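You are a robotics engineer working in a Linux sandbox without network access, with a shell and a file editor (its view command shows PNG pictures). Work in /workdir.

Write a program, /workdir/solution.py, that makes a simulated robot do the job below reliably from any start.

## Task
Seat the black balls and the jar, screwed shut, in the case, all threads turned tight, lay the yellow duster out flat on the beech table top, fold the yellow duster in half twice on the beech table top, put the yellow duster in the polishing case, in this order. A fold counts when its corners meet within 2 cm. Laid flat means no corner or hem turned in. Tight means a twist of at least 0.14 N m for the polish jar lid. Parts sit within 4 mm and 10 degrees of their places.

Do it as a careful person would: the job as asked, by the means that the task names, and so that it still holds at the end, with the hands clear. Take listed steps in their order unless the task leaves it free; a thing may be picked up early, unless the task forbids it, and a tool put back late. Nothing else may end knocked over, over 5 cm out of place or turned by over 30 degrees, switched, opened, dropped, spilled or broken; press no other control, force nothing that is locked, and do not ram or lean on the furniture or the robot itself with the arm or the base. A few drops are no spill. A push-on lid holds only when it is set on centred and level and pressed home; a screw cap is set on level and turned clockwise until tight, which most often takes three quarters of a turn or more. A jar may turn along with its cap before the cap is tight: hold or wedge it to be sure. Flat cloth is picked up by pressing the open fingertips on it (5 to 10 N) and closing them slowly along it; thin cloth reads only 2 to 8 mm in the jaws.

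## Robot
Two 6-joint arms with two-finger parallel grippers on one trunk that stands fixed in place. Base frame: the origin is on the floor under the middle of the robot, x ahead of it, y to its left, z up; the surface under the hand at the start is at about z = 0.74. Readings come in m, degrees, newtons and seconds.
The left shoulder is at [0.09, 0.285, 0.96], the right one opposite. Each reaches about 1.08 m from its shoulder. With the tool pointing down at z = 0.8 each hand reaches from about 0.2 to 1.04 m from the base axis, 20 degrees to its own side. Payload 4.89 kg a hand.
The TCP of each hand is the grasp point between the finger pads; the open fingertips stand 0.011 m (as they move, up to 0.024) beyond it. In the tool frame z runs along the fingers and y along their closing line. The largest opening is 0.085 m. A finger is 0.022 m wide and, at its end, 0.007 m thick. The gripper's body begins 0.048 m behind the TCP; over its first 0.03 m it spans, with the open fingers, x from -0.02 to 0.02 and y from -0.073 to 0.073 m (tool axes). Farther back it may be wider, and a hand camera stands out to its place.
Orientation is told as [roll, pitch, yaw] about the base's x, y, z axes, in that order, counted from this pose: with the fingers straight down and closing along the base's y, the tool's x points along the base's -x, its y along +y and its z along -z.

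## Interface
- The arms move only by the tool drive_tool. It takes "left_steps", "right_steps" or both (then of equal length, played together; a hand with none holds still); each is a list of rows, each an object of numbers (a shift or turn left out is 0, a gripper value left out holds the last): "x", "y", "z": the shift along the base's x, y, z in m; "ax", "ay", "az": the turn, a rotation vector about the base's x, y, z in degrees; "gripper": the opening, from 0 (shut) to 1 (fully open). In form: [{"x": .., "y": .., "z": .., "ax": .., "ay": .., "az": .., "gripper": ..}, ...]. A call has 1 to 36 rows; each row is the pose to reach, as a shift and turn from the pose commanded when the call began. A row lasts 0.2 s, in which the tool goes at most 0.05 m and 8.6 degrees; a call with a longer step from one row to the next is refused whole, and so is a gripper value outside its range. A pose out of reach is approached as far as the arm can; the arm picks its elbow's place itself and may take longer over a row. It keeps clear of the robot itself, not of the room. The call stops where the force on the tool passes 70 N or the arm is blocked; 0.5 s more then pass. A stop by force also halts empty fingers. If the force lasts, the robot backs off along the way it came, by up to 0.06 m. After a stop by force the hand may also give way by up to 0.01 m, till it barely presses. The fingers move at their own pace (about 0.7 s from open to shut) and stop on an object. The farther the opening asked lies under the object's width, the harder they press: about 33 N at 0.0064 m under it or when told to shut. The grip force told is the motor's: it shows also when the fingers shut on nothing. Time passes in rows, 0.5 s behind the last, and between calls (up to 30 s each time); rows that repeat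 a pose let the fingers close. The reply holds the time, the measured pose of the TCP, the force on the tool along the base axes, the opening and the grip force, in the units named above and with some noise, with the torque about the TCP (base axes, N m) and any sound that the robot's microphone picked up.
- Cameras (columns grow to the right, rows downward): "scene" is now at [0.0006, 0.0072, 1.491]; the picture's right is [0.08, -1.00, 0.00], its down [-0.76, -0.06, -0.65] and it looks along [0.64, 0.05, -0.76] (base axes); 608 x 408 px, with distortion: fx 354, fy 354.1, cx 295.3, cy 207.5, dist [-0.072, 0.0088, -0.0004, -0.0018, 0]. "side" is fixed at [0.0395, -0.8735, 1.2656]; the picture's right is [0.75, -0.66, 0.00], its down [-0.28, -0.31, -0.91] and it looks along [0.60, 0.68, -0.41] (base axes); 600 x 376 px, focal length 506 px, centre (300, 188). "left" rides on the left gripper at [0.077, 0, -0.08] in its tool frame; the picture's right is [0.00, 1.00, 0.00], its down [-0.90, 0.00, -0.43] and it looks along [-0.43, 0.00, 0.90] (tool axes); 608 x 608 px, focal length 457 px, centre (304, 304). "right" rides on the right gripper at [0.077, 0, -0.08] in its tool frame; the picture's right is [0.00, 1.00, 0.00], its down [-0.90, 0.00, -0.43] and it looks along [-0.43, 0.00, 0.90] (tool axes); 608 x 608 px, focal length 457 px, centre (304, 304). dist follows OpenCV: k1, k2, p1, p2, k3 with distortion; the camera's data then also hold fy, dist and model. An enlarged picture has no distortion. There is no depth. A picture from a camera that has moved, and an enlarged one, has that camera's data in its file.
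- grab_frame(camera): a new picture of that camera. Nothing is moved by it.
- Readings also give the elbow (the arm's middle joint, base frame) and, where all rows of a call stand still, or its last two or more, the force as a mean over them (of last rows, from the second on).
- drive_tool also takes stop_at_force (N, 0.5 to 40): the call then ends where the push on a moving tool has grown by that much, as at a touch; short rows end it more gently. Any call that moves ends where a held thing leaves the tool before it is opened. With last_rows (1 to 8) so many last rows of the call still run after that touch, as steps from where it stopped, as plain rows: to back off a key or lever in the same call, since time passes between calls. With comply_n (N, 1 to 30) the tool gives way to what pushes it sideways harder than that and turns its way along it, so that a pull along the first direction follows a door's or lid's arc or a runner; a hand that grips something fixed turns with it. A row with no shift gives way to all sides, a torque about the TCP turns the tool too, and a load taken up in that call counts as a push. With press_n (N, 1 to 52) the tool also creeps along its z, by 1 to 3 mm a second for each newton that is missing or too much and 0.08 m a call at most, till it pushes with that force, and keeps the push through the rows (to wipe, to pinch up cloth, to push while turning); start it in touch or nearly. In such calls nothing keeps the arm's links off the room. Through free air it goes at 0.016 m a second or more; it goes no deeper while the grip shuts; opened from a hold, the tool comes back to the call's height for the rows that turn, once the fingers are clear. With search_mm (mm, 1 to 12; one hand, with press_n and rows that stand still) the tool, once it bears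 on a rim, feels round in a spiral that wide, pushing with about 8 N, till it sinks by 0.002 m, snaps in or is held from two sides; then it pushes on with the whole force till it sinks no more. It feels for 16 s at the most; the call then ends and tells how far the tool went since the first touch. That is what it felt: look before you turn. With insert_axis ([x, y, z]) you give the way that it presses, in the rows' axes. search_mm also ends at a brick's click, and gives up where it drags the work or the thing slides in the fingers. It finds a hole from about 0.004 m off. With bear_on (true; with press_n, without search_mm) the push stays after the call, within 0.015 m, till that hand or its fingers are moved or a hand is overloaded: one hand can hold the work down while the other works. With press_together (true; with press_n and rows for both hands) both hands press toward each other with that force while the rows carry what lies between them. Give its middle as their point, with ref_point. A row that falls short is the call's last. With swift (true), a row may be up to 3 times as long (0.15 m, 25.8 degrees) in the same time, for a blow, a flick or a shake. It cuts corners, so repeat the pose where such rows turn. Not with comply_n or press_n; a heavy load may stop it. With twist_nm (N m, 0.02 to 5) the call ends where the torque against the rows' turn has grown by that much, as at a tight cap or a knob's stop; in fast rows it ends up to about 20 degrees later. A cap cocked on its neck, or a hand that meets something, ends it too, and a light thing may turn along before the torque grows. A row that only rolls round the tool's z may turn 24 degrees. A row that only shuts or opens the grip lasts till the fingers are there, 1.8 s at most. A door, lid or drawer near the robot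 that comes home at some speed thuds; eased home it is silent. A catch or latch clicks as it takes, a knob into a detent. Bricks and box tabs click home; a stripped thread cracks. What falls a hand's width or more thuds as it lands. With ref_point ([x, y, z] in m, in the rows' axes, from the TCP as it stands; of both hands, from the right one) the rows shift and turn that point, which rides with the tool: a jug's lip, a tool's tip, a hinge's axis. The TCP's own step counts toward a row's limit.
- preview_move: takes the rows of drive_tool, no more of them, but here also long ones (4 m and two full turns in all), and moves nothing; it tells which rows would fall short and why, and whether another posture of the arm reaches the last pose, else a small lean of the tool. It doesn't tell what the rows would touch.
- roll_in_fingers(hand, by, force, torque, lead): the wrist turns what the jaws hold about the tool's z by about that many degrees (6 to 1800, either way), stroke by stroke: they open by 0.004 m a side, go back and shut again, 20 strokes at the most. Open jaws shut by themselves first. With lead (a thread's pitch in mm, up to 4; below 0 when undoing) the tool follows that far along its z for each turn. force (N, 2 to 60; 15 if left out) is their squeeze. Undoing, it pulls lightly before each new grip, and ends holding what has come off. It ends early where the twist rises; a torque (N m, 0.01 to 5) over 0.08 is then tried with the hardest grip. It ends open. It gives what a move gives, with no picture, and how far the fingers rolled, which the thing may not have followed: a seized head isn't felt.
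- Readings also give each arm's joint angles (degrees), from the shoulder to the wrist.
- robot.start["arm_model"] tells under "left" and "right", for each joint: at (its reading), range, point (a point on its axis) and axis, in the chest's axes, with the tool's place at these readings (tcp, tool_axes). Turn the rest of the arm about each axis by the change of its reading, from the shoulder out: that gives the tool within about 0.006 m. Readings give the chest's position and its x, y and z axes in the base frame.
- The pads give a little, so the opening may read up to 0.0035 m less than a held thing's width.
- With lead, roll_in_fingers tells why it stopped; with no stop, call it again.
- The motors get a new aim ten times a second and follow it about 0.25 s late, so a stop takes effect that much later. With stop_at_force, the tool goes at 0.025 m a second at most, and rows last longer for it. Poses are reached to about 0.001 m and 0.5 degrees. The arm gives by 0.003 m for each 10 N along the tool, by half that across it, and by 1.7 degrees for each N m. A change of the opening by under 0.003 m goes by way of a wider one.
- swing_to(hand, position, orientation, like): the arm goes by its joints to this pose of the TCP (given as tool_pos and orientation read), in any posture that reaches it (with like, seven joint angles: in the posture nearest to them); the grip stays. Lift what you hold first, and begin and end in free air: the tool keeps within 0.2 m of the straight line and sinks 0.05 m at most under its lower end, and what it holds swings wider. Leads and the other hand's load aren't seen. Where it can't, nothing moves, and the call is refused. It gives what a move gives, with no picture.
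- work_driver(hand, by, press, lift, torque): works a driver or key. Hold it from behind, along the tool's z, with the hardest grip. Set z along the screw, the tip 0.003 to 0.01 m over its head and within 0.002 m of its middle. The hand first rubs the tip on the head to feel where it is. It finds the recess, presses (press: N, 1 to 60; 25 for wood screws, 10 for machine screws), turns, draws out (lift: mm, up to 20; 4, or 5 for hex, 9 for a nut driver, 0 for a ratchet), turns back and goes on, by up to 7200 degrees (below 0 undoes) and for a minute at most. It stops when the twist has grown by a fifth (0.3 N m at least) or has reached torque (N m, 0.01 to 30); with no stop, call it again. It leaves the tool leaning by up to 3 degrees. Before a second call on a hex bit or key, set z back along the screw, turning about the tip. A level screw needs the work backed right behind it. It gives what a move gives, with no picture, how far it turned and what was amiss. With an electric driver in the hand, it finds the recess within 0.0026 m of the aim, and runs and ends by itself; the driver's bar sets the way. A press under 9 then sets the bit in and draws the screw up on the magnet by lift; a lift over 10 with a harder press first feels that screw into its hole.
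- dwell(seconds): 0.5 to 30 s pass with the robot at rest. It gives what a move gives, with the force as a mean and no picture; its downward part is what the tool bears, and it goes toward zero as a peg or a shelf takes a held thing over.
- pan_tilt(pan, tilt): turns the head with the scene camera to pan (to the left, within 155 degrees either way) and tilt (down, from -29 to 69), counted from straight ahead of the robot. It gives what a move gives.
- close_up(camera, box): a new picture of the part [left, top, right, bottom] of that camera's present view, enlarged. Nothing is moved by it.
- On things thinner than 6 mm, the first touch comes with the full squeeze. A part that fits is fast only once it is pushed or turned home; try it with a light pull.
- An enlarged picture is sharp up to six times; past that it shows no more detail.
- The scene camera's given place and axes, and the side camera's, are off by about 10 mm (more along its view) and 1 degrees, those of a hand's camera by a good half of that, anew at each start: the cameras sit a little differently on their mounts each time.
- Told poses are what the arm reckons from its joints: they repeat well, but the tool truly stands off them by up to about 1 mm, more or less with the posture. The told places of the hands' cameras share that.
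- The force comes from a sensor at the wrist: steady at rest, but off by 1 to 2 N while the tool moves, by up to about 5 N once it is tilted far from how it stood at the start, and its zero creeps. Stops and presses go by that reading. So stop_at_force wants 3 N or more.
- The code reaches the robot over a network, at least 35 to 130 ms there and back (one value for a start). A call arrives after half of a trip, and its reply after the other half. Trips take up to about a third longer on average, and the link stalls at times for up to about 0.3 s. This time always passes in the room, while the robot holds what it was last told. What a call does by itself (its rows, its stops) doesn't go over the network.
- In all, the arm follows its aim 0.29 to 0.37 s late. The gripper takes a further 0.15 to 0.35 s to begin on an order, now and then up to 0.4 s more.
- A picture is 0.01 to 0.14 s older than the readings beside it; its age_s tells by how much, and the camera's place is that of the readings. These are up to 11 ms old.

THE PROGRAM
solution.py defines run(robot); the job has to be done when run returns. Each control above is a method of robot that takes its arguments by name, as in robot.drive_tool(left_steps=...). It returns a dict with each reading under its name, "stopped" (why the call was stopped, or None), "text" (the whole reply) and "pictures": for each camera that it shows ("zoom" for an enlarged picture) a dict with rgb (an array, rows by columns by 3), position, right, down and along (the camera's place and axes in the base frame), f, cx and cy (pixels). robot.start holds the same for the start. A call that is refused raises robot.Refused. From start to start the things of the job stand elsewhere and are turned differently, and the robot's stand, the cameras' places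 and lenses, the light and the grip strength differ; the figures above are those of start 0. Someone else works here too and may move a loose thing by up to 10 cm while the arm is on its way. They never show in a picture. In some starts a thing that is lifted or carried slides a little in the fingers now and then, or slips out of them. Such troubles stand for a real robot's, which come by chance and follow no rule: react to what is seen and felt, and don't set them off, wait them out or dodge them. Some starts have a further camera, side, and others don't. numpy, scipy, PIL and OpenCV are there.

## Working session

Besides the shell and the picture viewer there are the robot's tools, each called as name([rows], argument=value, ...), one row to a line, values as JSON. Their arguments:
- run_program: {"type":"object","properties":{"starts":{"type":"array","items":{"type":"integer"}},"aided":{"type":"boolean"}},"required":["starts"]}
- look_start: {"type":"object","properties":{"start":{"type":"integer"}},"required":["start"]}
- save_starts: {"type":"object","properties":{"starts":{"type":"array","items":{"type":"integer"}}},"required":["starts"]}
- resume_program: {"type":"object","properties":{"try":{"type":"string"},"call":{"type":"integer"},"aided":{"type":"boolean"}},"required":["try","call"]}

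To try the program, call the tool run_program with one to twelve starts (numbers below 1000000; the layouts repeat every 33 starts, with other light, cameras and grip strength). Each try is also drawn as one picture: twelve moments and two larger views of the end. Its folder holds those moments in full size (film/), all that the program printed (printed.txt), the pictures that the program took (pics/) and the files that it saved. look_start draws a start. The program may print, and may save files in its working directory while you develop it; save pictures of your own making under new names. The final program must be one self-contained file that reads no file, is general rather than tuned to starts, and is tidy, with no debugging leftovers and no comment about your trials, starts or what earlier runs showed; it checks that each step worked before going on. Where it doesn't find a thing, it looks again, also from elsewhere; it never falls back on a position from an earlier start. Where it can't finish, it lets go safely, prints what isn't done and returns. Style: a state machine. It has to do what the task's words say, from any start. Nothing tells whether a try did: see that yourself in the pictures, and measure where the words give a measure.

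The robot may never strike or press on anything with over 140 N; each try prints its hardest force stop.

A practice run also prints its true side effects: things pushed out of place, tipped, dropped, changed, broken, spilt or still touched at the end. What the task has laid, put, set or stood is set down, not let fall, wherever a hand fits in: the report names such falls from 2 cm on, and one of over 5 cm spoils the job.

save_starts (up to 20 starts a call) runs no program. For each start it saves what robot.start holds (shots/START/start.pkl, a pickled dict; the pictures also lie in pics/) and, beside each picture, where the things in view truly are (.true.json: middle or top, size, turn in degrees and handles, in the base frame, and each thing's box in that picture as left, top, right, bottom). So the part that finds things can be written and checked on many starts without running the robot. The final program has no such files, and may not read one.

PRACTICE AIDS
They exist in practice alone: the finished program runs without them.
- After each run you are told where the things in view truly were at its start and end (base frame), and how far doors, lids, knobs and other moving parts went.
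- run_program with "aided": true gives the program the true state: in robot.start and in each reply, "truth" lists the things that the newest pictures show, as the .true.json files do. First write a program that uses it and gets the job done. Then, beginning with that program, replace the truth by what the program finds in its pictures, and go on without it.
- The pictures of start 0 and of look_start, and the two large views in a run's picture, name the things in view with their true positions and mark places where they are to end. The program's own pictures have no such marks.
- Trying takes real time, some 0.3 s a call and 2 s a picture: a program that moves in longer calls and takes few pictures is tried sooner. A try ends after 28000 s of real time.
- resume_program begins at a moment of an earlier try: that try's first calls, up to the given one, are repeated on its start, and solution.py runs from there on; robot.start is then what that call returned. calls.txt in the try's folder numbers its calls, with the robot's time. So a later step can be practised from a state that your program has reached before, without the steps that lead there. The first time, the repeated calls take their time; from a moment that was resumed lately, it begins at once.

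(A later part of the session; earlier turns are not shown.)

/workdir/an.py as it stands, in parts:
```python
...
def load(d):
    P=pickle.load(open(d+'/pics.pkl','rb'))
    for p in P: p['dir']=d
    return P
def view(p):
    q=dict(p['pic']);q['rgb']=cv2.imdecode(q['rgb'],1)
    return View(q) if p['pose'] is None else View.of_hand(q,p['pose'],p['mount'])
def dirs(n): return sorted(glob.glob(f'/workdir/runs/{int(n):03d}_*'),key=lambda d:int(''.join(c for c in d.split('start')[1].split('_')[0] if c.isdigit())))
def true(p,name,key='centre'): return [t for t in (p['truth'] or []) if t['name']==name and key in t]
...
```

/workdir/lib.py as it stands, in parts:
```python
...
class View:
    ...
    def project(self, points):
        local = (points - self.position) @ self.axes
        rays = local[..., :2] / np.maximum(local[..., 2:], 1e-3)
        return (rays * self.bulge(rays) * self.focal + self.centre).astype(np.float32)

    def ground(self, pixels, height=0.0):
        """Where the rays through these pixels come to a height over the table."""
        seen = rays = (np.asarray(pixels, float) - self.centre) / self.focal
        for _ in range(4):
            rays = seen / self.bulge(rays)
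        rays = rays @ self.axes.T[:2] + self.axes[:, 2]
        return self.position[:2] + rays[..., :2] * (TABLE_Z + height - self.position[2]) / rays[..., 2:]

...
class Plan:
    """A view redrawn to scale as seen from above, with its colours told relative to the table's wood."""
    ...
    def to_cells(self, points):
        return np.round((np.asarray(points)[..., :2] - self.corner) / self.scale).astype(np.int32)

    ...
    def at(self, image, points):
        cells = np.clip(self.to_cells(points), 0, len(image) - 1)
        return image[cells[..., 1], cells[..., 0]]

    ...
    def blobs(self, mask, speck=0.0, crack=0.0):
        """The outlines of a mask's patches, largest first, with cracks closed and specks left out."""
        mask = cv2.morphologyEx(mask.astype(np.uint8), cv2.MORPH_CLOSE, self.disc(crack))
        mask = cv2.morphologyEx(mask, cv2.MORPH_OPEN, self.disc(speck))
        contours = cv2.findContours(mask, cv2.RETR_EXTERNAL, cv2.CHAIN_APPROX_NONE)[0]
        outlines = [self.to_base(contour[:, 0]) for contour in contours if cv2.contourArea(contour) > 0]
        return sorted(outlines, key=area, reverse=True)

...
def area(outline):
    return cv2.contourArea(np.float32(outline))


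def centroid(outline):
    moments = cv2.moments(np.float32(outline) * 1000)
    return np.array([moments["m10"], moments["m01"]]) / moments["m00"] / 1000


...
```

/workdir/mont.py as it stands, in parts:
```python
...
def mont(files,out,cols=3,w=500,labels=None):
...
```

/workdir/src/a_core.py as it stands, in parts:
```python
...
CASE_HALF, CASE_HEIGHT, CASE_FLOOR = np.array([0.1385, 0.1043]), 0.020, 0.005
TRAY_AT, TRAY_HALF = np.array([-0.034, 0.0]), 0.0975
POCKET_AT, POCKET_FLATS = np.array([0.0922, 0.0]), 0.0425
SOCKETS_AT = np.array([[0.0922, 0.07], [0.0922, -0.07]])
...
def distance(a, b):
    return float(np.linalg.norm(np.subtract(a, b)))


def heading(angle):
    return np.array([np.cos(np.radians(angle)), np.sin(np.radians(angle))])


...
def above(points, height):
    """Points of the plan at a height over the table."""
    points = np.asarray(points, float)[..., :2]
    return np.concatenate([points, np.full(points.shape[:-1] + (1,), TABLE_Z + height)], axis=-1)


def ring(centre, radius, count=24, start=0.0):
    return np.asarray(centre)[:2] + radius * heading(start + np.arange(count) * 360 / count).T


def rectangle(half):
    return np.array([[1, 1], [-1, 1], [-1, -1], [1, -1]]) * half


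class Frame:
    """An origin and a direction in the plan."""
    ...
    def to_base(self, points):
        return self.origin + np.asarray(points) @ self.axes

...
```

```bash
cd /workdir && cat src/e_duster.py src/g_job.py src/dbg.py exp/e3.py an.py mont.py
```

```text
# ---------------------------------------------------------------- the duster in pictures

Tip = namedtuple("Tip", "point inward angle merit")


def duster_mask(plan):
    tint = plan.yellow - plan.red
    possible = plan.seen & (plan.red > -0.25) & (plan.light > -2.0)
    surely = tint[possible & (tint > 0.28)]
    return possible & (tint > (np.clip(0.35 * np.median(surely), 0.14, 0.25) if len(surely) else 0.25))


def resampled(outline, step):
    closed = np.vstack([outline, outline[:1]])
    run = np.r_[0, np.cumsum(np.linalg.norm(np.diff(closed, axis=0), axis=1))]
    marks = np.arange(0, run[-1], step)
    return np.c_[np.interp(marks, run, closed[:, 0]), np.interp(marks, run, closed[:, 1])]


def line_through(points):
    """The middle of a run of points, its direction from first to last, and their scatter about that line."""
    middle = points.mean(axis=0)
    _, spread, axes = np.linalg.svd(points - middle, full_matrices=False)
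    return middle, axes[0] * np.sign(axes[0] @ (points[-1] - points[0])), spread[1] / np.sqrt(len(points))


def crossing(first, second):
    along = np.linalg.lstsq(np.c_[first[1], -second[1]], second[0] - first[0], rcond=None)[0][0]
    return first[0] + along * first[1]


class Shape:
    """The outline of the duster as it lies."""

    def __init__(self, outline):
        self.outline = resampled(ndimage.gaussian_filter1d(outline, 1.0, axis=0, mode="wrap"), 0.001)
        self.centre = centroid(outline)
        self.cover = area(outline) / DUSTER_SIDE ** 2

    def run(self, index, first, last):
        return self.outline[(index + np.arange(first, last, np.sign(last - first))) % len(self.outline)]

    def tips(self):
        """The outline's points; the merit of each tells how much it looks like a corner of the cloth."""
        back, ahead = (np.roll(self.outline, shift, axis=0) - self.outline for shift in (12, -12))
        bend = np.linalg.norm(back + ahead, axis=1)
        tips = []
        for index in np.flatnonzero((bend > 0.006) & (bend == ndimage.maximum_filter1d(bend, 17, mode="wrap"))):
            point, inward = self.outline[index], unit(back[index] + ahead[index])
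            if depth_in(self.outline, point + 0.004 * inward) > 0:
                sides = line_through(self.run(index, -4, -32)), line_through(self.run(index, 4, 32))
                angle = np.degrees(np.arccos(np.clip(sides[0][1] @ sides[1][1], -1, 1)))
                flaws = [(angle - 88) / 16, distance(crossing(*sides), point) / 0.005,
                         (sides[0][2] + sides[1][2]) / 0.002]
                tips.append(Tip(point, inward, angle, 1 / (1 + np.sum(np.square(flaws)))))
        return tips

    def corners(self):
        """The corners of the four-sided figure that the outline's sides follow, anticlockwise."""
        frame, half = box_around(self.outline, 0.0)
        local = frame.to_local(self.outline) / half
        sides = []
        for angle in (0, 90, 180, 270):
            out, along = local @ heading(angle), abs(local @ heading(angle + 90))
            sides.append(line_through(self.outline[(out > along) & (along < 0.8)]))
        return np.array([crossing(sides[i], sides[(i + 1) % 4]) for i in range(4)])

    def is_flat(self):
        if self.cover < 0.9:
            return False
        corners = self.corners()
        dent = max(-depth_in(self.outline, point) for point in np.vstack([corners, resampled(corners, 0.01)]))
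        DBG.log("flat?", self.cover, dent, np.linalg.norm(corners - np.roll(corners, 1, 0), axis=1))  #DBG
        return dent < 0.009


def find_duster(view, centre, half=0.34, scale=0.001):
    """The duster's shape in a view and whether all of it shows, or None."""
    plan = Plan(view, centre, half, scale, height=0.002)
    blobs = plan.blobs(duster_mask(plan), speck=0.003, crack=0.003)
    if not blobs or area(blobs[0]) < 0.003:
        return None
    hidden = cv2.morphologyEx((~plan.seen | (plan.light < -0.7) & (plan.yellow < -0.12)).astype(np.uint8),
                              cv2.MORPH_OPEN, plan.disc(0.012))
    shape = Shape(blobs[0])
    shape.whole = plan.at(cv2.dilate(hidden, plan.disc(0.008)), shape.outline).sum() < 8
    return shape


# ---------------------------------------------------------------- the job

class Job:
    def __init__(self, robot):
        self.rig = Rig(robot)
        self.table = self.table_half = self.case = self.site = self.duster_at = None

    def locate_table(self):
        rig = self.rig
        found = find_table([View(rig.robot.start["pictures"]["scene"])])
        if found is None:
            raise Setback("the table is not in sight")
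        self.table, self.table_half = found
        rig.facing = self.table.angle

    def on_table(self, point, margin):
        """The nearest point that lies this far inside the table's edges."""
        limit = self.table_half - margin
        return self.table.to_base(np.clip(self.table.to_local(point), -limit, limit))

    def calibrate(self):
        rig = self.rig
        for hand in HANDS:
            arm = rig.arms[hand]
            spot = above(self.on_table(arm.base[:2] + 0.55 * unit(self.table.origin - arm.base[:2]), 0.14), 0.0)
            out = arm.azimuth(spot)
            shots = []
            for turn, reach, lean in ((0, 0.36, (0, 0)), (-75, 0.28, (0, 12)), (0, 0.27, (-15, 0)),
                                      (10, 0.30, (14, 0)), (75, 0.28, (0, -12))):
                view = rig.look(hand, spot, reach, out + turn, Frame((0, 0), out).to_base(lean))
                shots.append((view.picture, rig.pose(hand)))
            mount = find_mount(shots, spot)
            if mount is None:
                raise Setback(f"the {hand} camera's pictures do not agree")
            rig.mounts[hand] = mount

    def nearer_hand(self, point):
        return min(HANDS, key=lambda hand: distance(self.rig.arms[hand].base[:2], point[:2]))

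    def overview(self, point, reach=0.5, hand=None):
        hand = hand or self.nearer_hand(point)
        self.rig.park(OTHER[hand])
        return self.rig.look(hand, above(point, 0.0), reach)

    def survey(self):
        spots = self.table.to_base(np.array([[-0.25, 0.55], [-0.25, -0.05], [-0.25, -0.6]]) * self.table_half)
        self.views = [self.overview(spot, 0.55) for spot in spots]
        self.table, self.table_half = find_table(self.views)
        DBG.log("table", self.table.origin, self.table.angle, self.table_half)  #DBG

    def choose_site(self):
        """The place and direction for spreading the duster that both hands reach best."""
        arms, half = self.rig.arms, DUSTER_SIDE / 2
        case = self.case.to_base(rectangle(CASE_HALF))
        choices = []
        for depth, along, turn in itertools.product(np.arange(0.19, 0.32, 0.02), np.arange(-0.5, 0.5, 0.02),
                                                    (0, 90, -90)):
            site = Frame(self.table.to_base([depth - self.table_half[0], along]), self.table.angle + turn)
            if abs(along) > self.table_half[1] - 0.24 or -depth_in(case, site.origin) < half + (0.13 if turn else 0.06):
                continue
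            corners = site.to_base(rectangle(half))
            reaches = [distance(corner, arms[hand].base[:2])
                       for corner, hand in zip(corners, ("left", "left", "right", "right"))]
            room = min(-depth_in(case, site.origin), 0.27) + min(depth, 0.22)
            choices.append((max(max(reaches), 0.86) - 0.3 * room + 0.01 * max(reaches) + abs(site.angle) / 1000, site))
        return min(choices, key=lambda choice: choice[0])[1]

    def see_duster(self):
        for _ in range(3):
            shape = find_duster(self.overview(self.duster_at), self.duster_at)
            if shape is None:
                raise Setback("the duster is not in sight")
            moved, self.duster_at = distance(shape.centre, self.duster_at), shape.centre
            if shape.whole or moved < 0.03:
                break
        DBG.cloth("seen"); DBG.log("shape", shape.centre, shape.cover, shape.whole); DBG.pics[-1]["tag"] = "duster"  #DBG
        return shape

    def pinch_poses(self, hand, point, inward):
        """The ways in which a hand can pinch cloth at a point, each with its cost."""
        arm, ways = self.rig.arms[hand], []
        for turn in range(-180, 180, 15):
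            yaw = arm.azimuth(point) + wrap(bearing(inward) + 90 + turn - arm.azimuth(point))
            pose = arm.pitching(TIP, above(point, 0.0), yaw)
            if pose is not None:
                pitch = np.linalg.norm(pose[4:])
                ways.append((abs(wrap(turn, 180)) / 60 + pitch / 20 + (abs(yaw - arm.azimuth(point)) / 130) ** 3,
                             raised(pose, FINGER_HALF_WIDTH * np.sin(np.radians(pitch)))))
        return sorted(ways, key=lambda way: way[0])

    def pair_poses(self, tips, inset=0.013):
        """The best way to pinch two tips at once, as its cost and the hands' poses, or None."""
        rig, best = self.rig, None
        for left, right in (tips, tips[::-1]):
            swing = wrap(self.site.angle + 90 - bearing(left.point - right.point))
            if abs(swing) > 110:
                continue
            ways = [[(cost, pose) for cost, pose in self.pinch_poses(hand, tip.point + inset * tip.inward, tip.inward)
                     if abs(pose[3] + swing - rig.arms[hand].azimuth(self.site.origin)) < 135]
                    for hand, tip in zip(HANDS, (left, right))]
            for (cost, pose), (other_cost, other) in sorted(itertools.product(*ways), key=lambda w: w[0][0] + w[1][0]):
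                poses = {"left": pose, "right": other}
                if rig.gap(poses) > 0.025:
                    cost += other_cost + abs(swing) / 90
                    if best is None or cost < best[0]:
                        best = cost, poses
                    break
        return best

    def hover(self, poses, width, height=0.12):
        """Brings the hands over these poses."""
        rig = self.rig
        goals = {hand: raised(pose, TABLE_Z + height - pose[2]) for hand, pose in poses.items()}
        if len(goals) == 1:
            rig.travel(*goals.popitem(), width=width)
            return
        ways = zip(*(np.linspace(rig.pose(hand), goals[hand], 10) for hand in HANDS))
        if any(rig.gap(dict(zip(HANDS, both))) < 0.02 for both in ways):
            for hand in HANDS:
                rig.park(hand)
        rig.move_all({hand: rig.way_to(hand, goal, height) for hand, goal in goals.items()}, width=width)

    def pinch(self, poses, width=0.04, press=7):
        rig = self.rig
        self.hover(poses, width)
        rig.move_all({hand: [raised(pose, 0.018)] for hand, pose in poses.items()}, pace=0.025)
        for hand in poses:
            rig.touch(hand, 0.025)
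        rig.grip(poses, *np.linspace(width, 0, 6), 0, press_n=press)
        rig.follow({hand: [raised(rig.pose(hand), 0.006)] for hand in poses}, pace=0.002)
        rig.grip(poses, 0)
        rig.follow({hand: [raised(rig.pose(hand), 0.03)] for hand in poses}, pace=0.015)
        self.check_hold(poses)

    def check_hold(self, hands):
        for hand in hands:
            if self.rig.width(hand) < 0.0005:
                raise Setback(f"the {hand} hand has no hold of the duster")

    def carry(self, ways, pace=0.03):
        """Takes the pinching fingertips through lists of (point, yaw), leaning only as reach asks."""
        rig = self.rig
        rig.move_all({hand: [rig.arms[hand].leaning(TIP, point, yaw) for point, yaw in way]
                      for hand, way in ways.items()}, pace=pace)
        self.check_hold(ways)

    def release(self, hands, away):
        rig = self.rig
        rig.grip(hands, 0.035)
        rig.move_all({hand: [shifted(rig.pose(hand), np.r_[0.04 * away, 0.02]),
                             shifted(rig.pose(hand), np.r_[0.04 * away, 0.08])] for hand in hands}, pace=0.02) if 0 else None
        rig.follow({hand: [shifted(rig.pose(hand), np.r_[0.03 * away, 0.015]),
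                           shifted(rig.pose(hand), np.r_[0.03 * away, 0.08])] for hand in hands}, pace=0.02)

    def draw_out(self, tip):
        """Hangs the duster from one tip and trails it over the site, which bares its other corners."""
        rig = self.rig
        point = tip.point + 0.012 * tip.inward
        _, hand, pose = min(((cost + (hand != self.nearer_hand(self.site.origin)), hand, pose) for hand in HANDS
                             for cost, pose in self.pinch_poses(hand, point, tip.inward)), key=lambda way: way[0])
        self.pinch({hand: pose})
        way = self.table.axes[1] * np.sign(self.table.axes[1] @ (self.site.origin - self.case.origin))
        start, end, yaw = self.site.origin - 0.16 * way, self.site.origin + 0.25 * way, pose[3]
        self.carry({hand: [(above((point + self.duster_at) / 2, 0.25), yaw), (above(self.site.origin, 0.44), yaw),
                           (above(start, 0.44), yaw)]}, pace=0.04)
        self.carry({hand: [(above(start, 0.40), yaw), (above(end - 0.05 * way, 0.035), yaw), (above(end, 0.008), yaw)]})
        self.release([hand], way)
        self.duster_at = end - 0.19 * way

    def spread_from(self, poses):
        """Lifts the duster by two tips and trails it onto the site."""
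        rig, site = self.rig, self.site
        left, right = (place_of(TIP, poses[hand])[:2] for hand in HANDS)
        first, span = Frame((left + right) / 2, site.angle + wrap(bearing(left - right) - 90 - site.angle)), distance(left, right)
        sense = -np.sign(first.to_local(self.duster_at)[0])

        def stations(*stops):
            return {hand: [(above(Frame(middle, angle).to_base([0, side * span / 2]), height),
                            poses[hand][3] + angle - first.angle) for middle, angle, height in stops]
                    for hand, side in zip(HANDS, (1, -1))}

        self.pinch(poses)
        start, end = site.to_base([-0.21 * sense, 0]), site.to_base([0.14 * sense, 0])
        over = (first.origin + self.duster_at) / 2
        self.carry(stations((over, first.angle, 0.22),
                            *[(over + (start - over) * part, first.angle + (site.angle - first.angle) * part, 0.36)
                              for part in np.linspace(0, 1, 9)]), pace=0.04)
        DBG.tag = "hang"; rig.call("grab_frame", camera="scene"); DBG.cloth("hang"); DBG.tag = ""  #DBG
        self.carry(stations((start, site.angle, 0.31), (site.to_base([0.09 * sense, 0]), site.angle, 0.04),
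                            (end, site.angle, 0.008)))
        self.release(HANDS, sense * site.axes[0])
        self.duster_at = site.origin

    def spread_duster(self):
        shape = self.see_duster()
        if shape.is_flat():
            return True
        tips = shape.tips()
        choices = []
        for a, b in itertools.combinations(tips, 2) if shape.cover > 0.31 else ():
            span = distance(a.point, b.point)
            across = Frame(a.point, bearing(b.point - a.point)).to_local(shape.outline)[:, 1]
            if 0.15 < span < 0.315:
                choices.append((a.merit + b.merit + 3 * min(span, 0.28) - 12 * min(across.max(), -across.min()), a, b))
        for merit, a, b in sorted(choices, key=lambda choice: -choice[0])[:4]:
            way = self.pair_poses((a, b))
            if way and merit > 1.0:
                DBG.log("PAIR", merit, a.point, a.merit, b.point, b.merit, way[0]); DBG.pics[-1]["picks"] = [a.point, b.point]  #DBG
                self.spread_from(way[1])
                return False
        tip = max(tips, key=lambda tip: tip.merit + 6 * distance(tip.point, shape.centre))
        DBG.log("SINGLE", tip.point, tip.merit); DBG.pics[-1]["picks"] = [tip.point]  #DBG
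        self.draw_out(tip)
        return False

    def let_go(self):
        rig = self.rig
        holding = [hand for hand in HANDS if rig.width(hand) < 0.02]
        if holding:
            rig.follow({hand: [raised(rig.pose(hand), TABLE_Z + 0.07 - rig.pose(hand)[2])] for hand in holding}, pace=0.03)
            self.release(holding, np.zeros(2))


class _Dbg:
    def __init__(s):
        import time
        s.time=time; s.t0=time.time(); s.n=0; s.pics=[]; s.f=None; s.rig=None; s.tag=''; s.snaps={}; s.on=False
    def log(s,*a):
        if not s.on: return
        if s.f is None: s.f=open('log.txt','w')
        def f(x):
            if isinstance(x,np.ndarray): return str(np.round(x.astype(float),4).tolist())
            if isinstance(x,(float,np.floating)): return '%.4f'%x
            return str(x)
        s.f.write('#%d t%s '%(s.n,s.rig.readings['time'] if s.rig else 0)+' '.join(f(x) for x in a)+'\n'); s.f.flush()
    def call(s,rig,name,args,reply):
        s.rig=rig; s.n+=1; s.on=True
        if name in('grab_frame','close_up'):
            for c,p in reply['pictures'].items():
                q=dict(p); q['rgb']=cv2.imencode('.png',p['rgb'])[1]
                cam=args['camera']
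                s.pics.append(dict(n=s.n,tag=s.tag,cam=cam,pic=q,pose=rig.pose(cam) if cam in HANDS else None,mount=rig.mounts[cam].copy() if cam in HANDS else None,truth=reply.get('truth'),t=rig.readings['time']))
            s.log('  .',name,args,'pic',len(s.pics)-1)
        else:
            hs=[h for h in HANDS if h+'_steps' in args or args.get('hand')==h]
            s.log('  .',name,{k:(len(v) if 'steps' in k else v) for k,v in args.items()},*[x for h in hs for x in (h[0],np.round(rig.pose(h),4)[:3],np.round(rig.pose(h)[3:],1),'w',rig.width(h),'g',rig.readings[h+'_grip_force'],'F',rig.force(h),'Tz',rig.readings[h+'_ft_torque'][2])],'|'.join(l for l in reply['text'].split('\n') if not l.startswith(('time','left_','right_','chest','head','left joints','right joints')))[:330])
    def truth(s,name,key='centre'):
        return [t for t in (s.rig.readings.get('truth') or []) if t['name']==name and key in t]
    def cloth(s,tag):
        for t in s.truth('yellow duster'): s.log('TRUE',tag,t['own_corners'],'open',t['lies_open'],'top',t['top_z'],{k:v for k,v in t.items() if k not in('own_corners','lies_open','top_z','name','centre','corners','box')})
    def snap(s,job):
        import pickle
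        s.snaps[s.n]=pickle.dumps(s.plain({k:v for k,v in job.__dict__.items() if k!='rig'}|{'_mounts':job.rig.mounts,'_model':job.rig.readings['arm_model']}))
    def plain(s,d):
        return {k:(('Frame',v.origin,v.angle) if isinstance(v,Frame) else v) for k,v in d.items()}
    def save(s):
        import pickle
        s.log('real seconds',s.time.time()-s.t0,'cpu',s.time.process_time())
        pickle.dump(s.pics,open('pics.pkl','wb')); pickle.dump(s.snaps,open('snaps.pkl','wb'))
DBG=_Dbg()
def run(robot):
    j=Job(robot); rig=j.rig; DBG.rig=rig; DBG.on=True
    try:
        T=robot.start['truth']; get=lambda n,k='centre':[t for t in T if t['name']==n and k in t]
        j.locate_table(); DBG.tag='cal'; j.calibrate(); DBG.tag='survey'; j.survey(); del j.views
        c=get('polishing case','top')[0]; f=Frame(c['top'][:2],c['yaw']+90); j.case=Frame(f.to_base(-TRAY_AT),f.angle)
        DBG.tag='case'; rig.look('right',above(j.case.origin,.02),0.36); rig.look('right',above(j.case.to_base(POCKET_AT),.02),0.22)
        for n in ('black ball','polish jar','polish jar lid'):
            for t in get(n): DBG.tag=n; rig.look('right',np.array(t['centre']),0.2)
        DBG.tag=''
        j.site=j.choose_site(); DBG.log('site',j.site.origin,j.site.angle)
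        j.duster_at=np.array(get('yellow duster')[0]['centre'][:2])
        for i in range(6):
            try:
                DBG.snap(j)
                if j.spread_duster(): print('FLAT after',i,'call',DBG.n); DBG.snap(j); break
            except Setback as e:
                DBG.log('SETBACK',e); print(i,e); j.let_go()
    finally: DBG.save()
import sys,pickle,glob,json,os
sys.path.insert(0,'/workdir')
from lib import *
from mont import mont
def load(d):
    P=pickle.load(open(d+'/pics.pkl','rb'))
    for p in P: p['dir']=d
    return P
def view(p):
    q=dict(p['pic']);q['rgb']=cv2.imdecode(q['rgb'],1)
    return View(q) if p['pose'] is None else View.of_hand(q,p['pose'],p['mount'])
def dirs(n): return sorted(glob.glob(f'/workdir/runs/{int(n):03d}_*'),key=lambda d:int(''.join(c for c in d.split('start')[1].split('_')[0] if c.isdigit())))
def true(p,name,key='centre'): return [t for t in (p['truth'] or []) if t['name']==name and key in t]
def top(p,half=0.22,mark=True):
    v=view(p);c=v.ground([304,226]);s=find_duster(v,c)
    if s: c=s.centre
    pl=Plan(v,c,half,0.001,0.002);im=pl.rgb[...,::-1].copy()
    if mark:
        for t in true(p,'yellow duster'):
            for k in t['own_corners']: cv2.circle(im,tuple(map(int,pl.to_cells(v.ground(v.project(np.array(k)),0.002)))),3,(255,0,0),-1)
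        for k in p.get('picks',[]): cv2.circle(im,tuple(map(int,pl.to_cells(k))),9,(0,0,255),2)
    return np.ascontiguousarray(im.transpose(1,0,2)[::-1,::-1])
def states(n,cols=6,w=160,sel=None):
    ims=[];lab=[]
    for d in dirs(n):
        s=d.split('start')[1]
        if sel and s not in sel: continue
        P=[p for p in load(d) if p['tag']=='duster']
        r=[top(p) for p in P];l=[f"{s} #{p['n']}" for p in P]
        k=-len(r)%cols;ims+=r+[np.zeros((10,10,3),'u1')]*k;lab+=l+['']*k
    return ims,lab
import sys,cv2,numpy as np,os
def mont(files,out,cols=3,w=500,labels=None):
    ims=[]
    for i,f in enumerate(files):
        im=cv2.imread(f) if isinstance(f,str) else f
        if im.ndim==2: im=cv2.cvtColor(im,cv2.COLOR_GRAY2BGR)
        im=cv2.resize(im,(w,int(im.shape[0]*w/im.shape[1])),interpolation=cv2.INTER_AREA)
        t=labels[i] if labels else (os.path.basename(f)[:-4] if isinstance(f,str) else '')
        cv2.putText(im,str(t),(3,14),0,.45,(0,0,255),1)
        ims.append(im)
    rows=[]
    for i in range(0,len(ims),cols):
        r=ims[i:i+cols];h=max(x.shape[0] for x in r)
        r=[np.pad(x,((0,h-x.shape[0]),(0,0),(0,0))) for x in r]+[np.zeros((h,w,3),np.uint8)]*(cols-len(r))
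        rows.append(np.hstack(r))
    cv2.imwrite(out,np.vstack(rows))
if __name__=='__main__':
    mont(sys.argv[3:],'tmp/m.png',int(sys.argv[1]),int(sys.argv[2]))
```

View /workdir/start0/pics/000_scene.png

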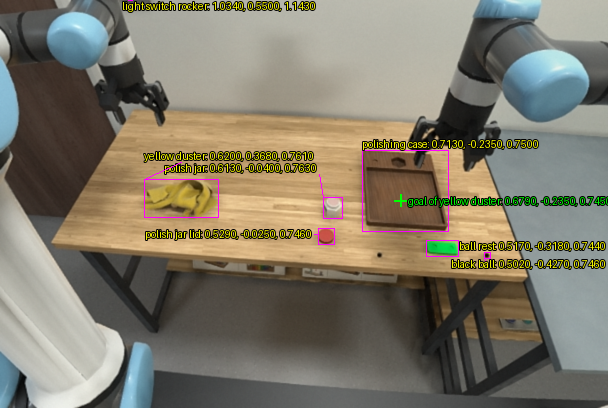

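```bash
cd /workdir && cat > tmp/a.py <<'E'
from an import *
ims=[];lab=[]
for d in [dirs(5)[i] for i in (0,3,8)]:
    P=load(d)
    print(d,[(p['n'],p['tag']) for p in P][8:22])
    for p in P:
        if p['tag'] in('survey','case','black ball','polish jar','polish jar lid'):
            ims.append(view(p).rgb[...,::-1].copy());lab.append(p['tag'])
mont(ims[:18],'tmp/m.png',6,330,lab[:18])
p=[p for p in P if p['tag']=='case'][0]
for t in p['truth']: print({k:v for k,v in t.items() if k!='box'})
E
PYTHONPATH=. python3 tmp/a.py
```

```text
Traceback (most recent call last):
  File "/workdir/tmp/a.py", line 1, in <module>
    from an import *
  File "/workdir/an.py", line 3, in <module>
    from lib import *
  File "/workdir/lib.py", line 9, in <module>
    import cv2
ModuleNotFoundError: No module named 'cv2'
```

View /workdir/tmp/m.png

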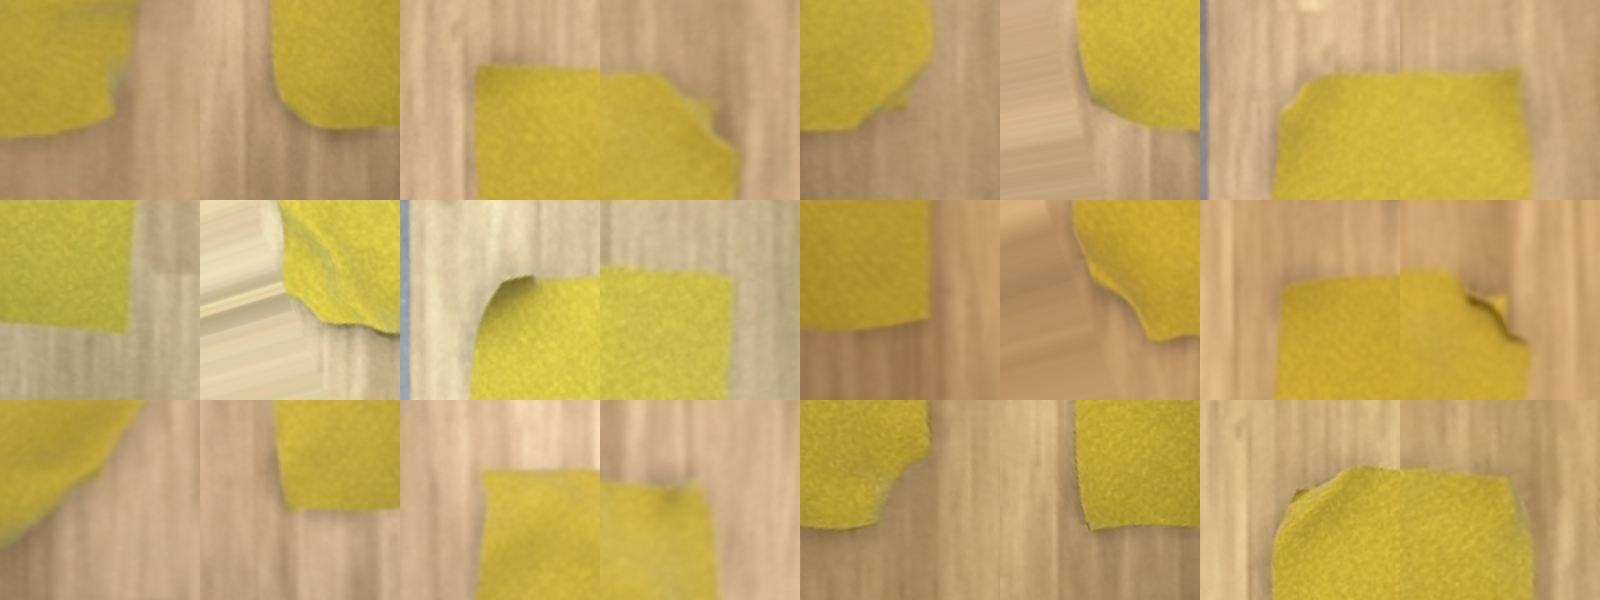

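```bash
cd /workdir && echo $PYTHONPATH && python3 - < tmp/a.py
```

```text
/workdir/runs/005_start4 [(27, 'cal'), (30, 'cal'), (34, 'survey'), (37, 'survey'), (41, 'survey'), (44, 'case'), (47, 'case'), (50, 'black ball'), (53, 'black ball'), (56, 'polish jar'), (59, 'polish jar lid'), (63, 'duster'), (77, 'duster'), (87, 'hang')]
/workdir/runs/005_start9 [(27, 'cal'), (30, 'cal'), (34, 'survey'), (37, 'survey'), (41, 'survey'), (44, 'case'), (47, 'case'), (50, 'black ball'), (53, 'black ball'), (56, 'polish jar'), (59, 'polish jar lid'), (63, 'duster'), (77, 'duster'), (87, 'hang')]
/workdir/runs/005_start20 [(27, 'cal'), (30, 'cal'), (34, 'survey'), (37, 'survey'), (41, 'survey'), (44, 'case'), (47, 'case'), (50, 'black ball'), (53, 'polish jar'), (56, 'polish jar lid'), (60, 'duster'), (74, 'duster'), (84, 'hang'), (92, 'duster')]
{'name': 'polish jar', 'centre': [0.673, -0.099, 0.763], 'size': [0.042, 0.047, 0.045], 'yaw': -171.0, 'tilt': 0, 'foot_top_z': [0.74, 0.785]}
{'name': 'black ball', 'centre': [0.765, -0.329, 0.746], 'size': [0.013, 0.013, 0.013], 'yaw': 27.0, 'tilt': 0, 'foot_top_z': [0.74, 0.753]}
{'name': 'black ball', 'centre': [0.718, 0.086, 0.746], 'size': [0.013, 0.013, 0.013], 'yaw': -131.0, 'tilt': 0, 'foot_top_z': [0.74, 0.753]}
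{'name': 'polish jar lid', 'centre': [0.673, -0.18, 0.746], 'size': [0.041, 0.041, 0.012], 'yaw': -36.0, 'tilt': 0, 'foot_top_z': [0.74, 0.752]}
{'name': 'yellow duster', 'centre': [0.851, 0.407, 0.759], 'corners': [[0.785, 0.373, 0.764], [0.836, 0.302, 0.746], [0.95, 0.438, 0.742], [0.901, 0.54, 0.741]], 'top_z': 0.799, 'own_corners': [[0.865, 0.403, 0.741], [0.836, 0.302, 0.746], [0.847, 0.419, 0.797], [0.901, 0.54, 0.741]], 'lies_open': 0.24}
{'name': 'beech table top', 'top': [0.893, 0.13, 0.74], 'size': [1.19, 0.574], 'yaw': 90.0}
{'name': 'polishing case', 'top': [0.829, -0.185, 0.745], 'size': [0.194, 0.194], 'yaw': -90.0}
{'name': 'polishing case', 'centre': [0.863, -0.185, 0.75], 'size': [0.21, 0.278, 0.02], 'yaw': -90.0, 'tilt': 0, 'foot_top_z': [0.74, 0.76]}
{'name': 'ball rest', 'centre': [0.667, -0.268, 0.744], 'size': [0.034, 0.076, 0.008], 'yaw': 0.0, 'tilt': 0, 'foot_top_z': [0.74, 0.748]}
```

View /workdir/tmp/m.png

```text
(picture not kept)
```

```bash
cd /workdir && cat > tmp/a.py <<'E'
from an import *
np.set_printoptions(precision=2,suppress=True,linewidth=200)
ims=[];lab=[]
for d in dirs(5):
    P=load(d);out=[]
    for tag,h in(('black ball',.0064),('polish jar lid',.012),('polish jar',.04)):
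        p=[p for p in P if p['tag']==tag]
        if not p: continue
        p=p[0];v=view(p);c0=v.ground([304,226],h)
        t=min(true(p,tag),key=lambda t:distance(t['centre'][:2],c0));c=np.array(t['centre'][:2])
        pl=Plan(v,c,0.04,0.0002,h)
        T=np.stack([pl.light,pl.red,pl.yellow],-1)
        out.append(np.median(pl.at(T,ring(c,0.004)),0))
        if tag=='polish jar':
            out.append(np.median(pl.at(T,ring(c,0.0195)),0))
            ims.append(pl.rgb[...,::-1].copy());lab.append(str(t['yaw']))
    p=[p for p in P if p['tag']=='case'][0];v=view(p);c=np.array(true(p,'polishing case')[0]['centre'][:2])
    pl=Plan(v,c,0.2,0.001,.02);T=np.stack([pl.light,pl.red,pl.yellow],-1);out.append(np.median(pl.at(T,ring(c,0.05)),0))
    print(d[-7:],*out)
mont(ims,'tmp/m.png',6,300,lab)
E
python3 - < tmp/a.py
```

```text
_start4 [-1.8  -0.2  -0.35] [-1.08  0.66 -0.17] [-0.08 -0.01 -0.24] [-0.07 -0.18 -0.23] [-0.92  0.08 -0.05]
_start6 [-1.55 -0.17 -0.34] [-0.9   0.62 -0.18] [-0.03 -0.01 -0.26] [ 0.03 -0.18 -0.25] [-0.87  0.08 -0.05]
_start7 [-1.71 -0.19 -0.35] [-1.05  0.68 -0.18] [-0.18 -0.01 -0.25] [-0.08 -0.18 -0.24] [-0.94  0.08 -0.05]
_start9 [-1.68 -0.15 -0.3 ] [-0.86  0.58 -0.21] [-0.15 -0.01 -0.25] [-0.16 -0.17 -0.24] [-0.94  0.09 -0.04]
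start10 [-1.65 -0.16 -0.28] [-1.06  0.6  -0.19] [-0.24 -0.01 -0.25] [-0.29 -0.18 -0.24] [-0.95  0.08 -0.04]
start17 [-1.61 -0.17 -0.36] [-0.93  0.63 -0.2 ] [-0.21 -0.01 -0.26] [-0.1  -0.17 -0.25] [-0.91  0.08 -0.05]
start18 [-1.64 -0.16 -0.33] [-0.79  0.58 -0.2 ] [-0.36  0.01 -0.23] [-0.34 -0.17 -0.23] [-0.89  0.08 -0.05]
start19 [-1.6  -0.17 -0.33] [-0.79  0.61 -0.19] [-0.18 -0.01 -0.25] [-0.17 -0.17 -0.24] [-0.92  0.07 -0.05]
start20 [-1.69 -0.22 -0.32] [-1.07  0.67 -0.17] [-0.28  0.   -0.25] [-0.24 -0.17 -0.24] [-0.87  0.08 -0.04]
start24 [-1.58 -0.19 -0.34] [-0.82  0.57 -0.21] [-0.06 -0.02 -0.26] [-0.15 -0.17 -0.24] [-0.9   0.07 -0.05]
start25 [-1.66 -0.17 -0.31] [-0.77  0.59 -0.19] [-0.37  0.01 -0.23] [-0.36 -0.17 -0.23] [-0.9   0.08 -0.04]
start28 [-1.62 -0.19 -0.35] [-0.76  0.58 -0.2 ] [-0.3   0.01 -0.24] [-0.21 -0.17 -0.24] [-0.86  0.08 -0.04]
```

View /workdir/tmp/m.png

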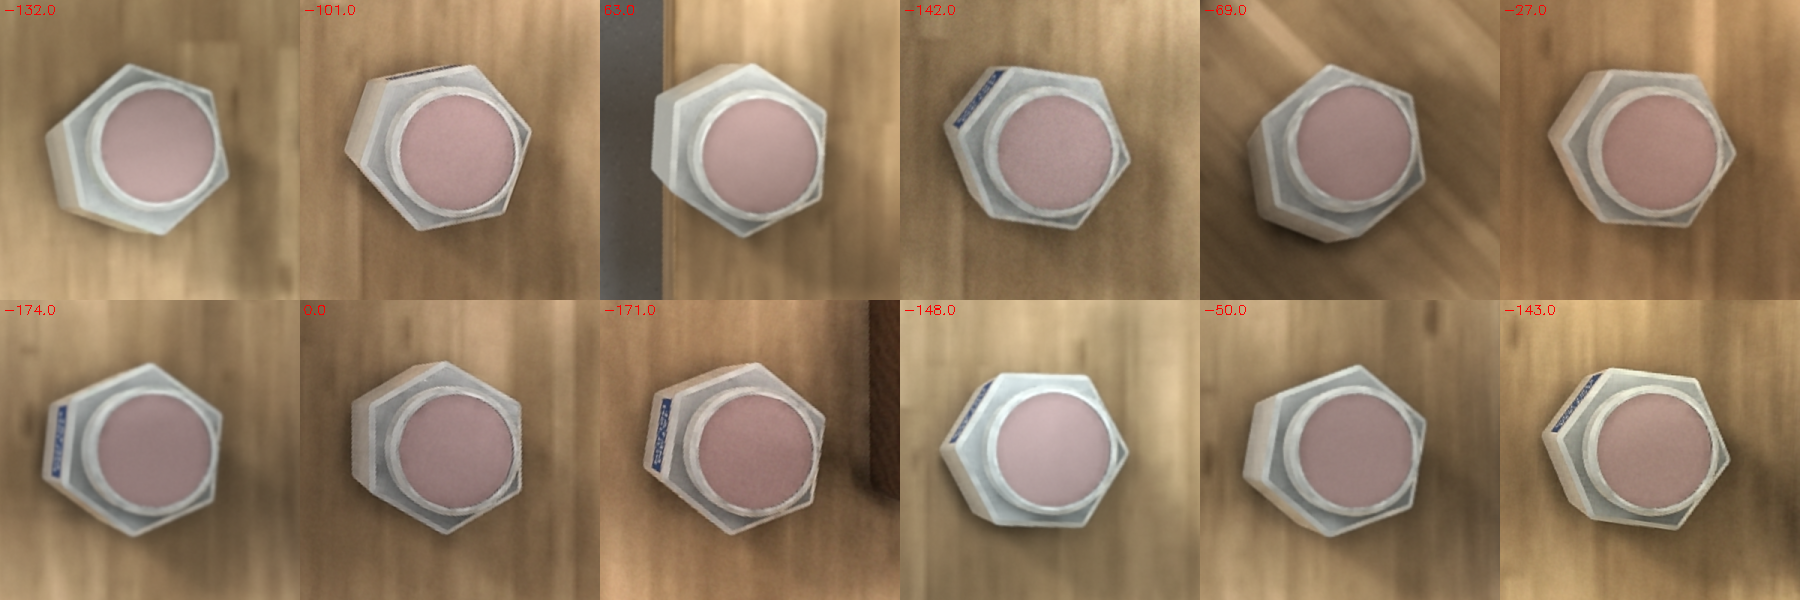

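```bash
cd /workdir && cat > tmp/a.py <<'E'
from an import *
np.set_printoptions(precision=2,suppress=True,linewidth=200)
D=heading(np.arange(0,360,7.5))
def sup(p): return (p@D).max(0)
ims=[];lab=[]
for d in dirs(5):
    P=load(d)
    p=[p for p in P if p['tag']=='polish jar'][0];v=view(p);t=true(p,'polish jar')[0];c=np.array(t['centre'][:2])
    pl=Plan(v,c,0.04,0.0002,.045)
    jar=pl.blobs((pl.yellow<-.12)&(np.linalg.norm(pl.points-c,axis=-1)<.036),0.002,.002)[0]
    disc=pl.blobs((pl.yellow<-.15)&(pl.red>-.085),0.006,.001)[0]
    ray=centroid(disc)-v.position[:2]; h=v.position[2]-.74-(v.position[2]-.785)*np.linalg.norm(c-v.position[:2])/np.linalg.norm(ray)
    def f(q):
        hexa=ring(q[:2],q[3]/np.sqrt(3),6,q[2]+30)
        pts=np.vstack([above(hexa,0),above(hexa,q[4]),above(ring(q[:2],.0168),.045)])
        return (sup(v.ground(v.project(pts).astype(float),.045))-sup(jar))*1000
    r=least_squares(f,[*c,t['yaw'],.041,.033],loss='cauchy',f_scale=.3,x_scale=[.001,.001,2,.001,.003],diff_step=1e-4)
    print(d[-7:],'disc r',np.sqrt(area(disc)/np.pi).round(5),'h',h.round(4),(centroid(disc)-c)*1000,'hex',(r.x[:2]-c)*1000,round(r.x[2]-t['yaw'],1),r.x[3:]*1000,np.abs(r.fun).mean().round(2))
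    p=[p for p in P if p['tag']=='case'][1];v=view(p);c=true(p,'polishing case','top')[0];f=Frame(c['top'][:2],c['yaw']+90);case=Frame(f.to_base(-TRAY_AT),f.angle)
    pl=Plan(v,case.to_base(POCKET_AT),.115,.0003,.02);im=np.clip(pl.rgb[...,::-1]*1.8,0,255).astype('u1').copy()
    for pts in [ring(POCKET_AT,POCKET_FLATS/np.sqrt(3),6),ring(SOCKETS_AT[0],.0066,8),ring(SOCKETS_AT[1],.0066,8),rectangle(CASE_HALF),TRAY_AT+rectangle(TRAY_HALF)]:
        for k in pl.to_cells(case.to_base(pts)): cv2.circle(im,tuple(map(int,k)),1,(0,255,0),-1)
    if len(ims)<4: ims.append(im[:,200:-180]);lab.append(d[-7:])
mont(ims,'tmp/m.png',4,386,lab)
E
python3 - < tmp/a.py
```

```text
_start4 disc r 0.01451 h 0.0466 [ 0.33 -0.69] hex [ 1.97 -1.24] 0.0 [42.83 29.45] 0.22
_start6 disc r 0.01465 h 0.0458 [ 0.32 -0.04] hex [1.01 0.26] -0.6 [42.03 32.54] 0.11
_start7 disc r 0.0146 h 0.0483 [0.91 0.81] hex [-20.6   -8.73] 0.6 [ 24.3  105.58] 2.27
_start9 disc r 0.01461 h 0.0442 [-0.27  0.02] hex [0.6  0.39] 1.2 [42.35 31.72] 0.15
start10 disc r 0.01459 h 0.0452 [-0.44 -0.8 ] hex [ 0.87 -1.88] 0.1 [42.6  30.01] 0.41
start17 disc r 0.01469 h 0.0481 [0.98 0.06] hex [1.63 0.21] 0.4 [42.42 32.26] 0.12
start18 disc r 0.01453 h 0.043 [-0.68  0.01] hex [ 0.1 -0. ] -0.2 [41.84 33.34] 0.11
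start19 disc r 0.01459 h 0.045 [ 0.07 -0.22] hex [1.11 0.16] -0.7 [42.18 31.1 ] 0.14
start20 disc r 0.01464 h 0.0445 [-0.19  0.01] hex [0.4  0.17] 0.1 [41.77 33.32] 0.1
start24 disc r 0.01451 h 0.0426 [-0.76 -0.07] hex [ 0.5  -0.21] -0.0 [42.51 30.6 ] 0.13
start25 disc r 0.01467 h 0.0446 [-0.14  0.19] hex [0.64 0.11] -0.1 [41.85 33.04] 0.14
start28 disc r 0.01475 h 0.0435 [-0.43 -0.14] hex [ 0.52 -0.04] 0.1 [42.47 31.61] 0.1
```

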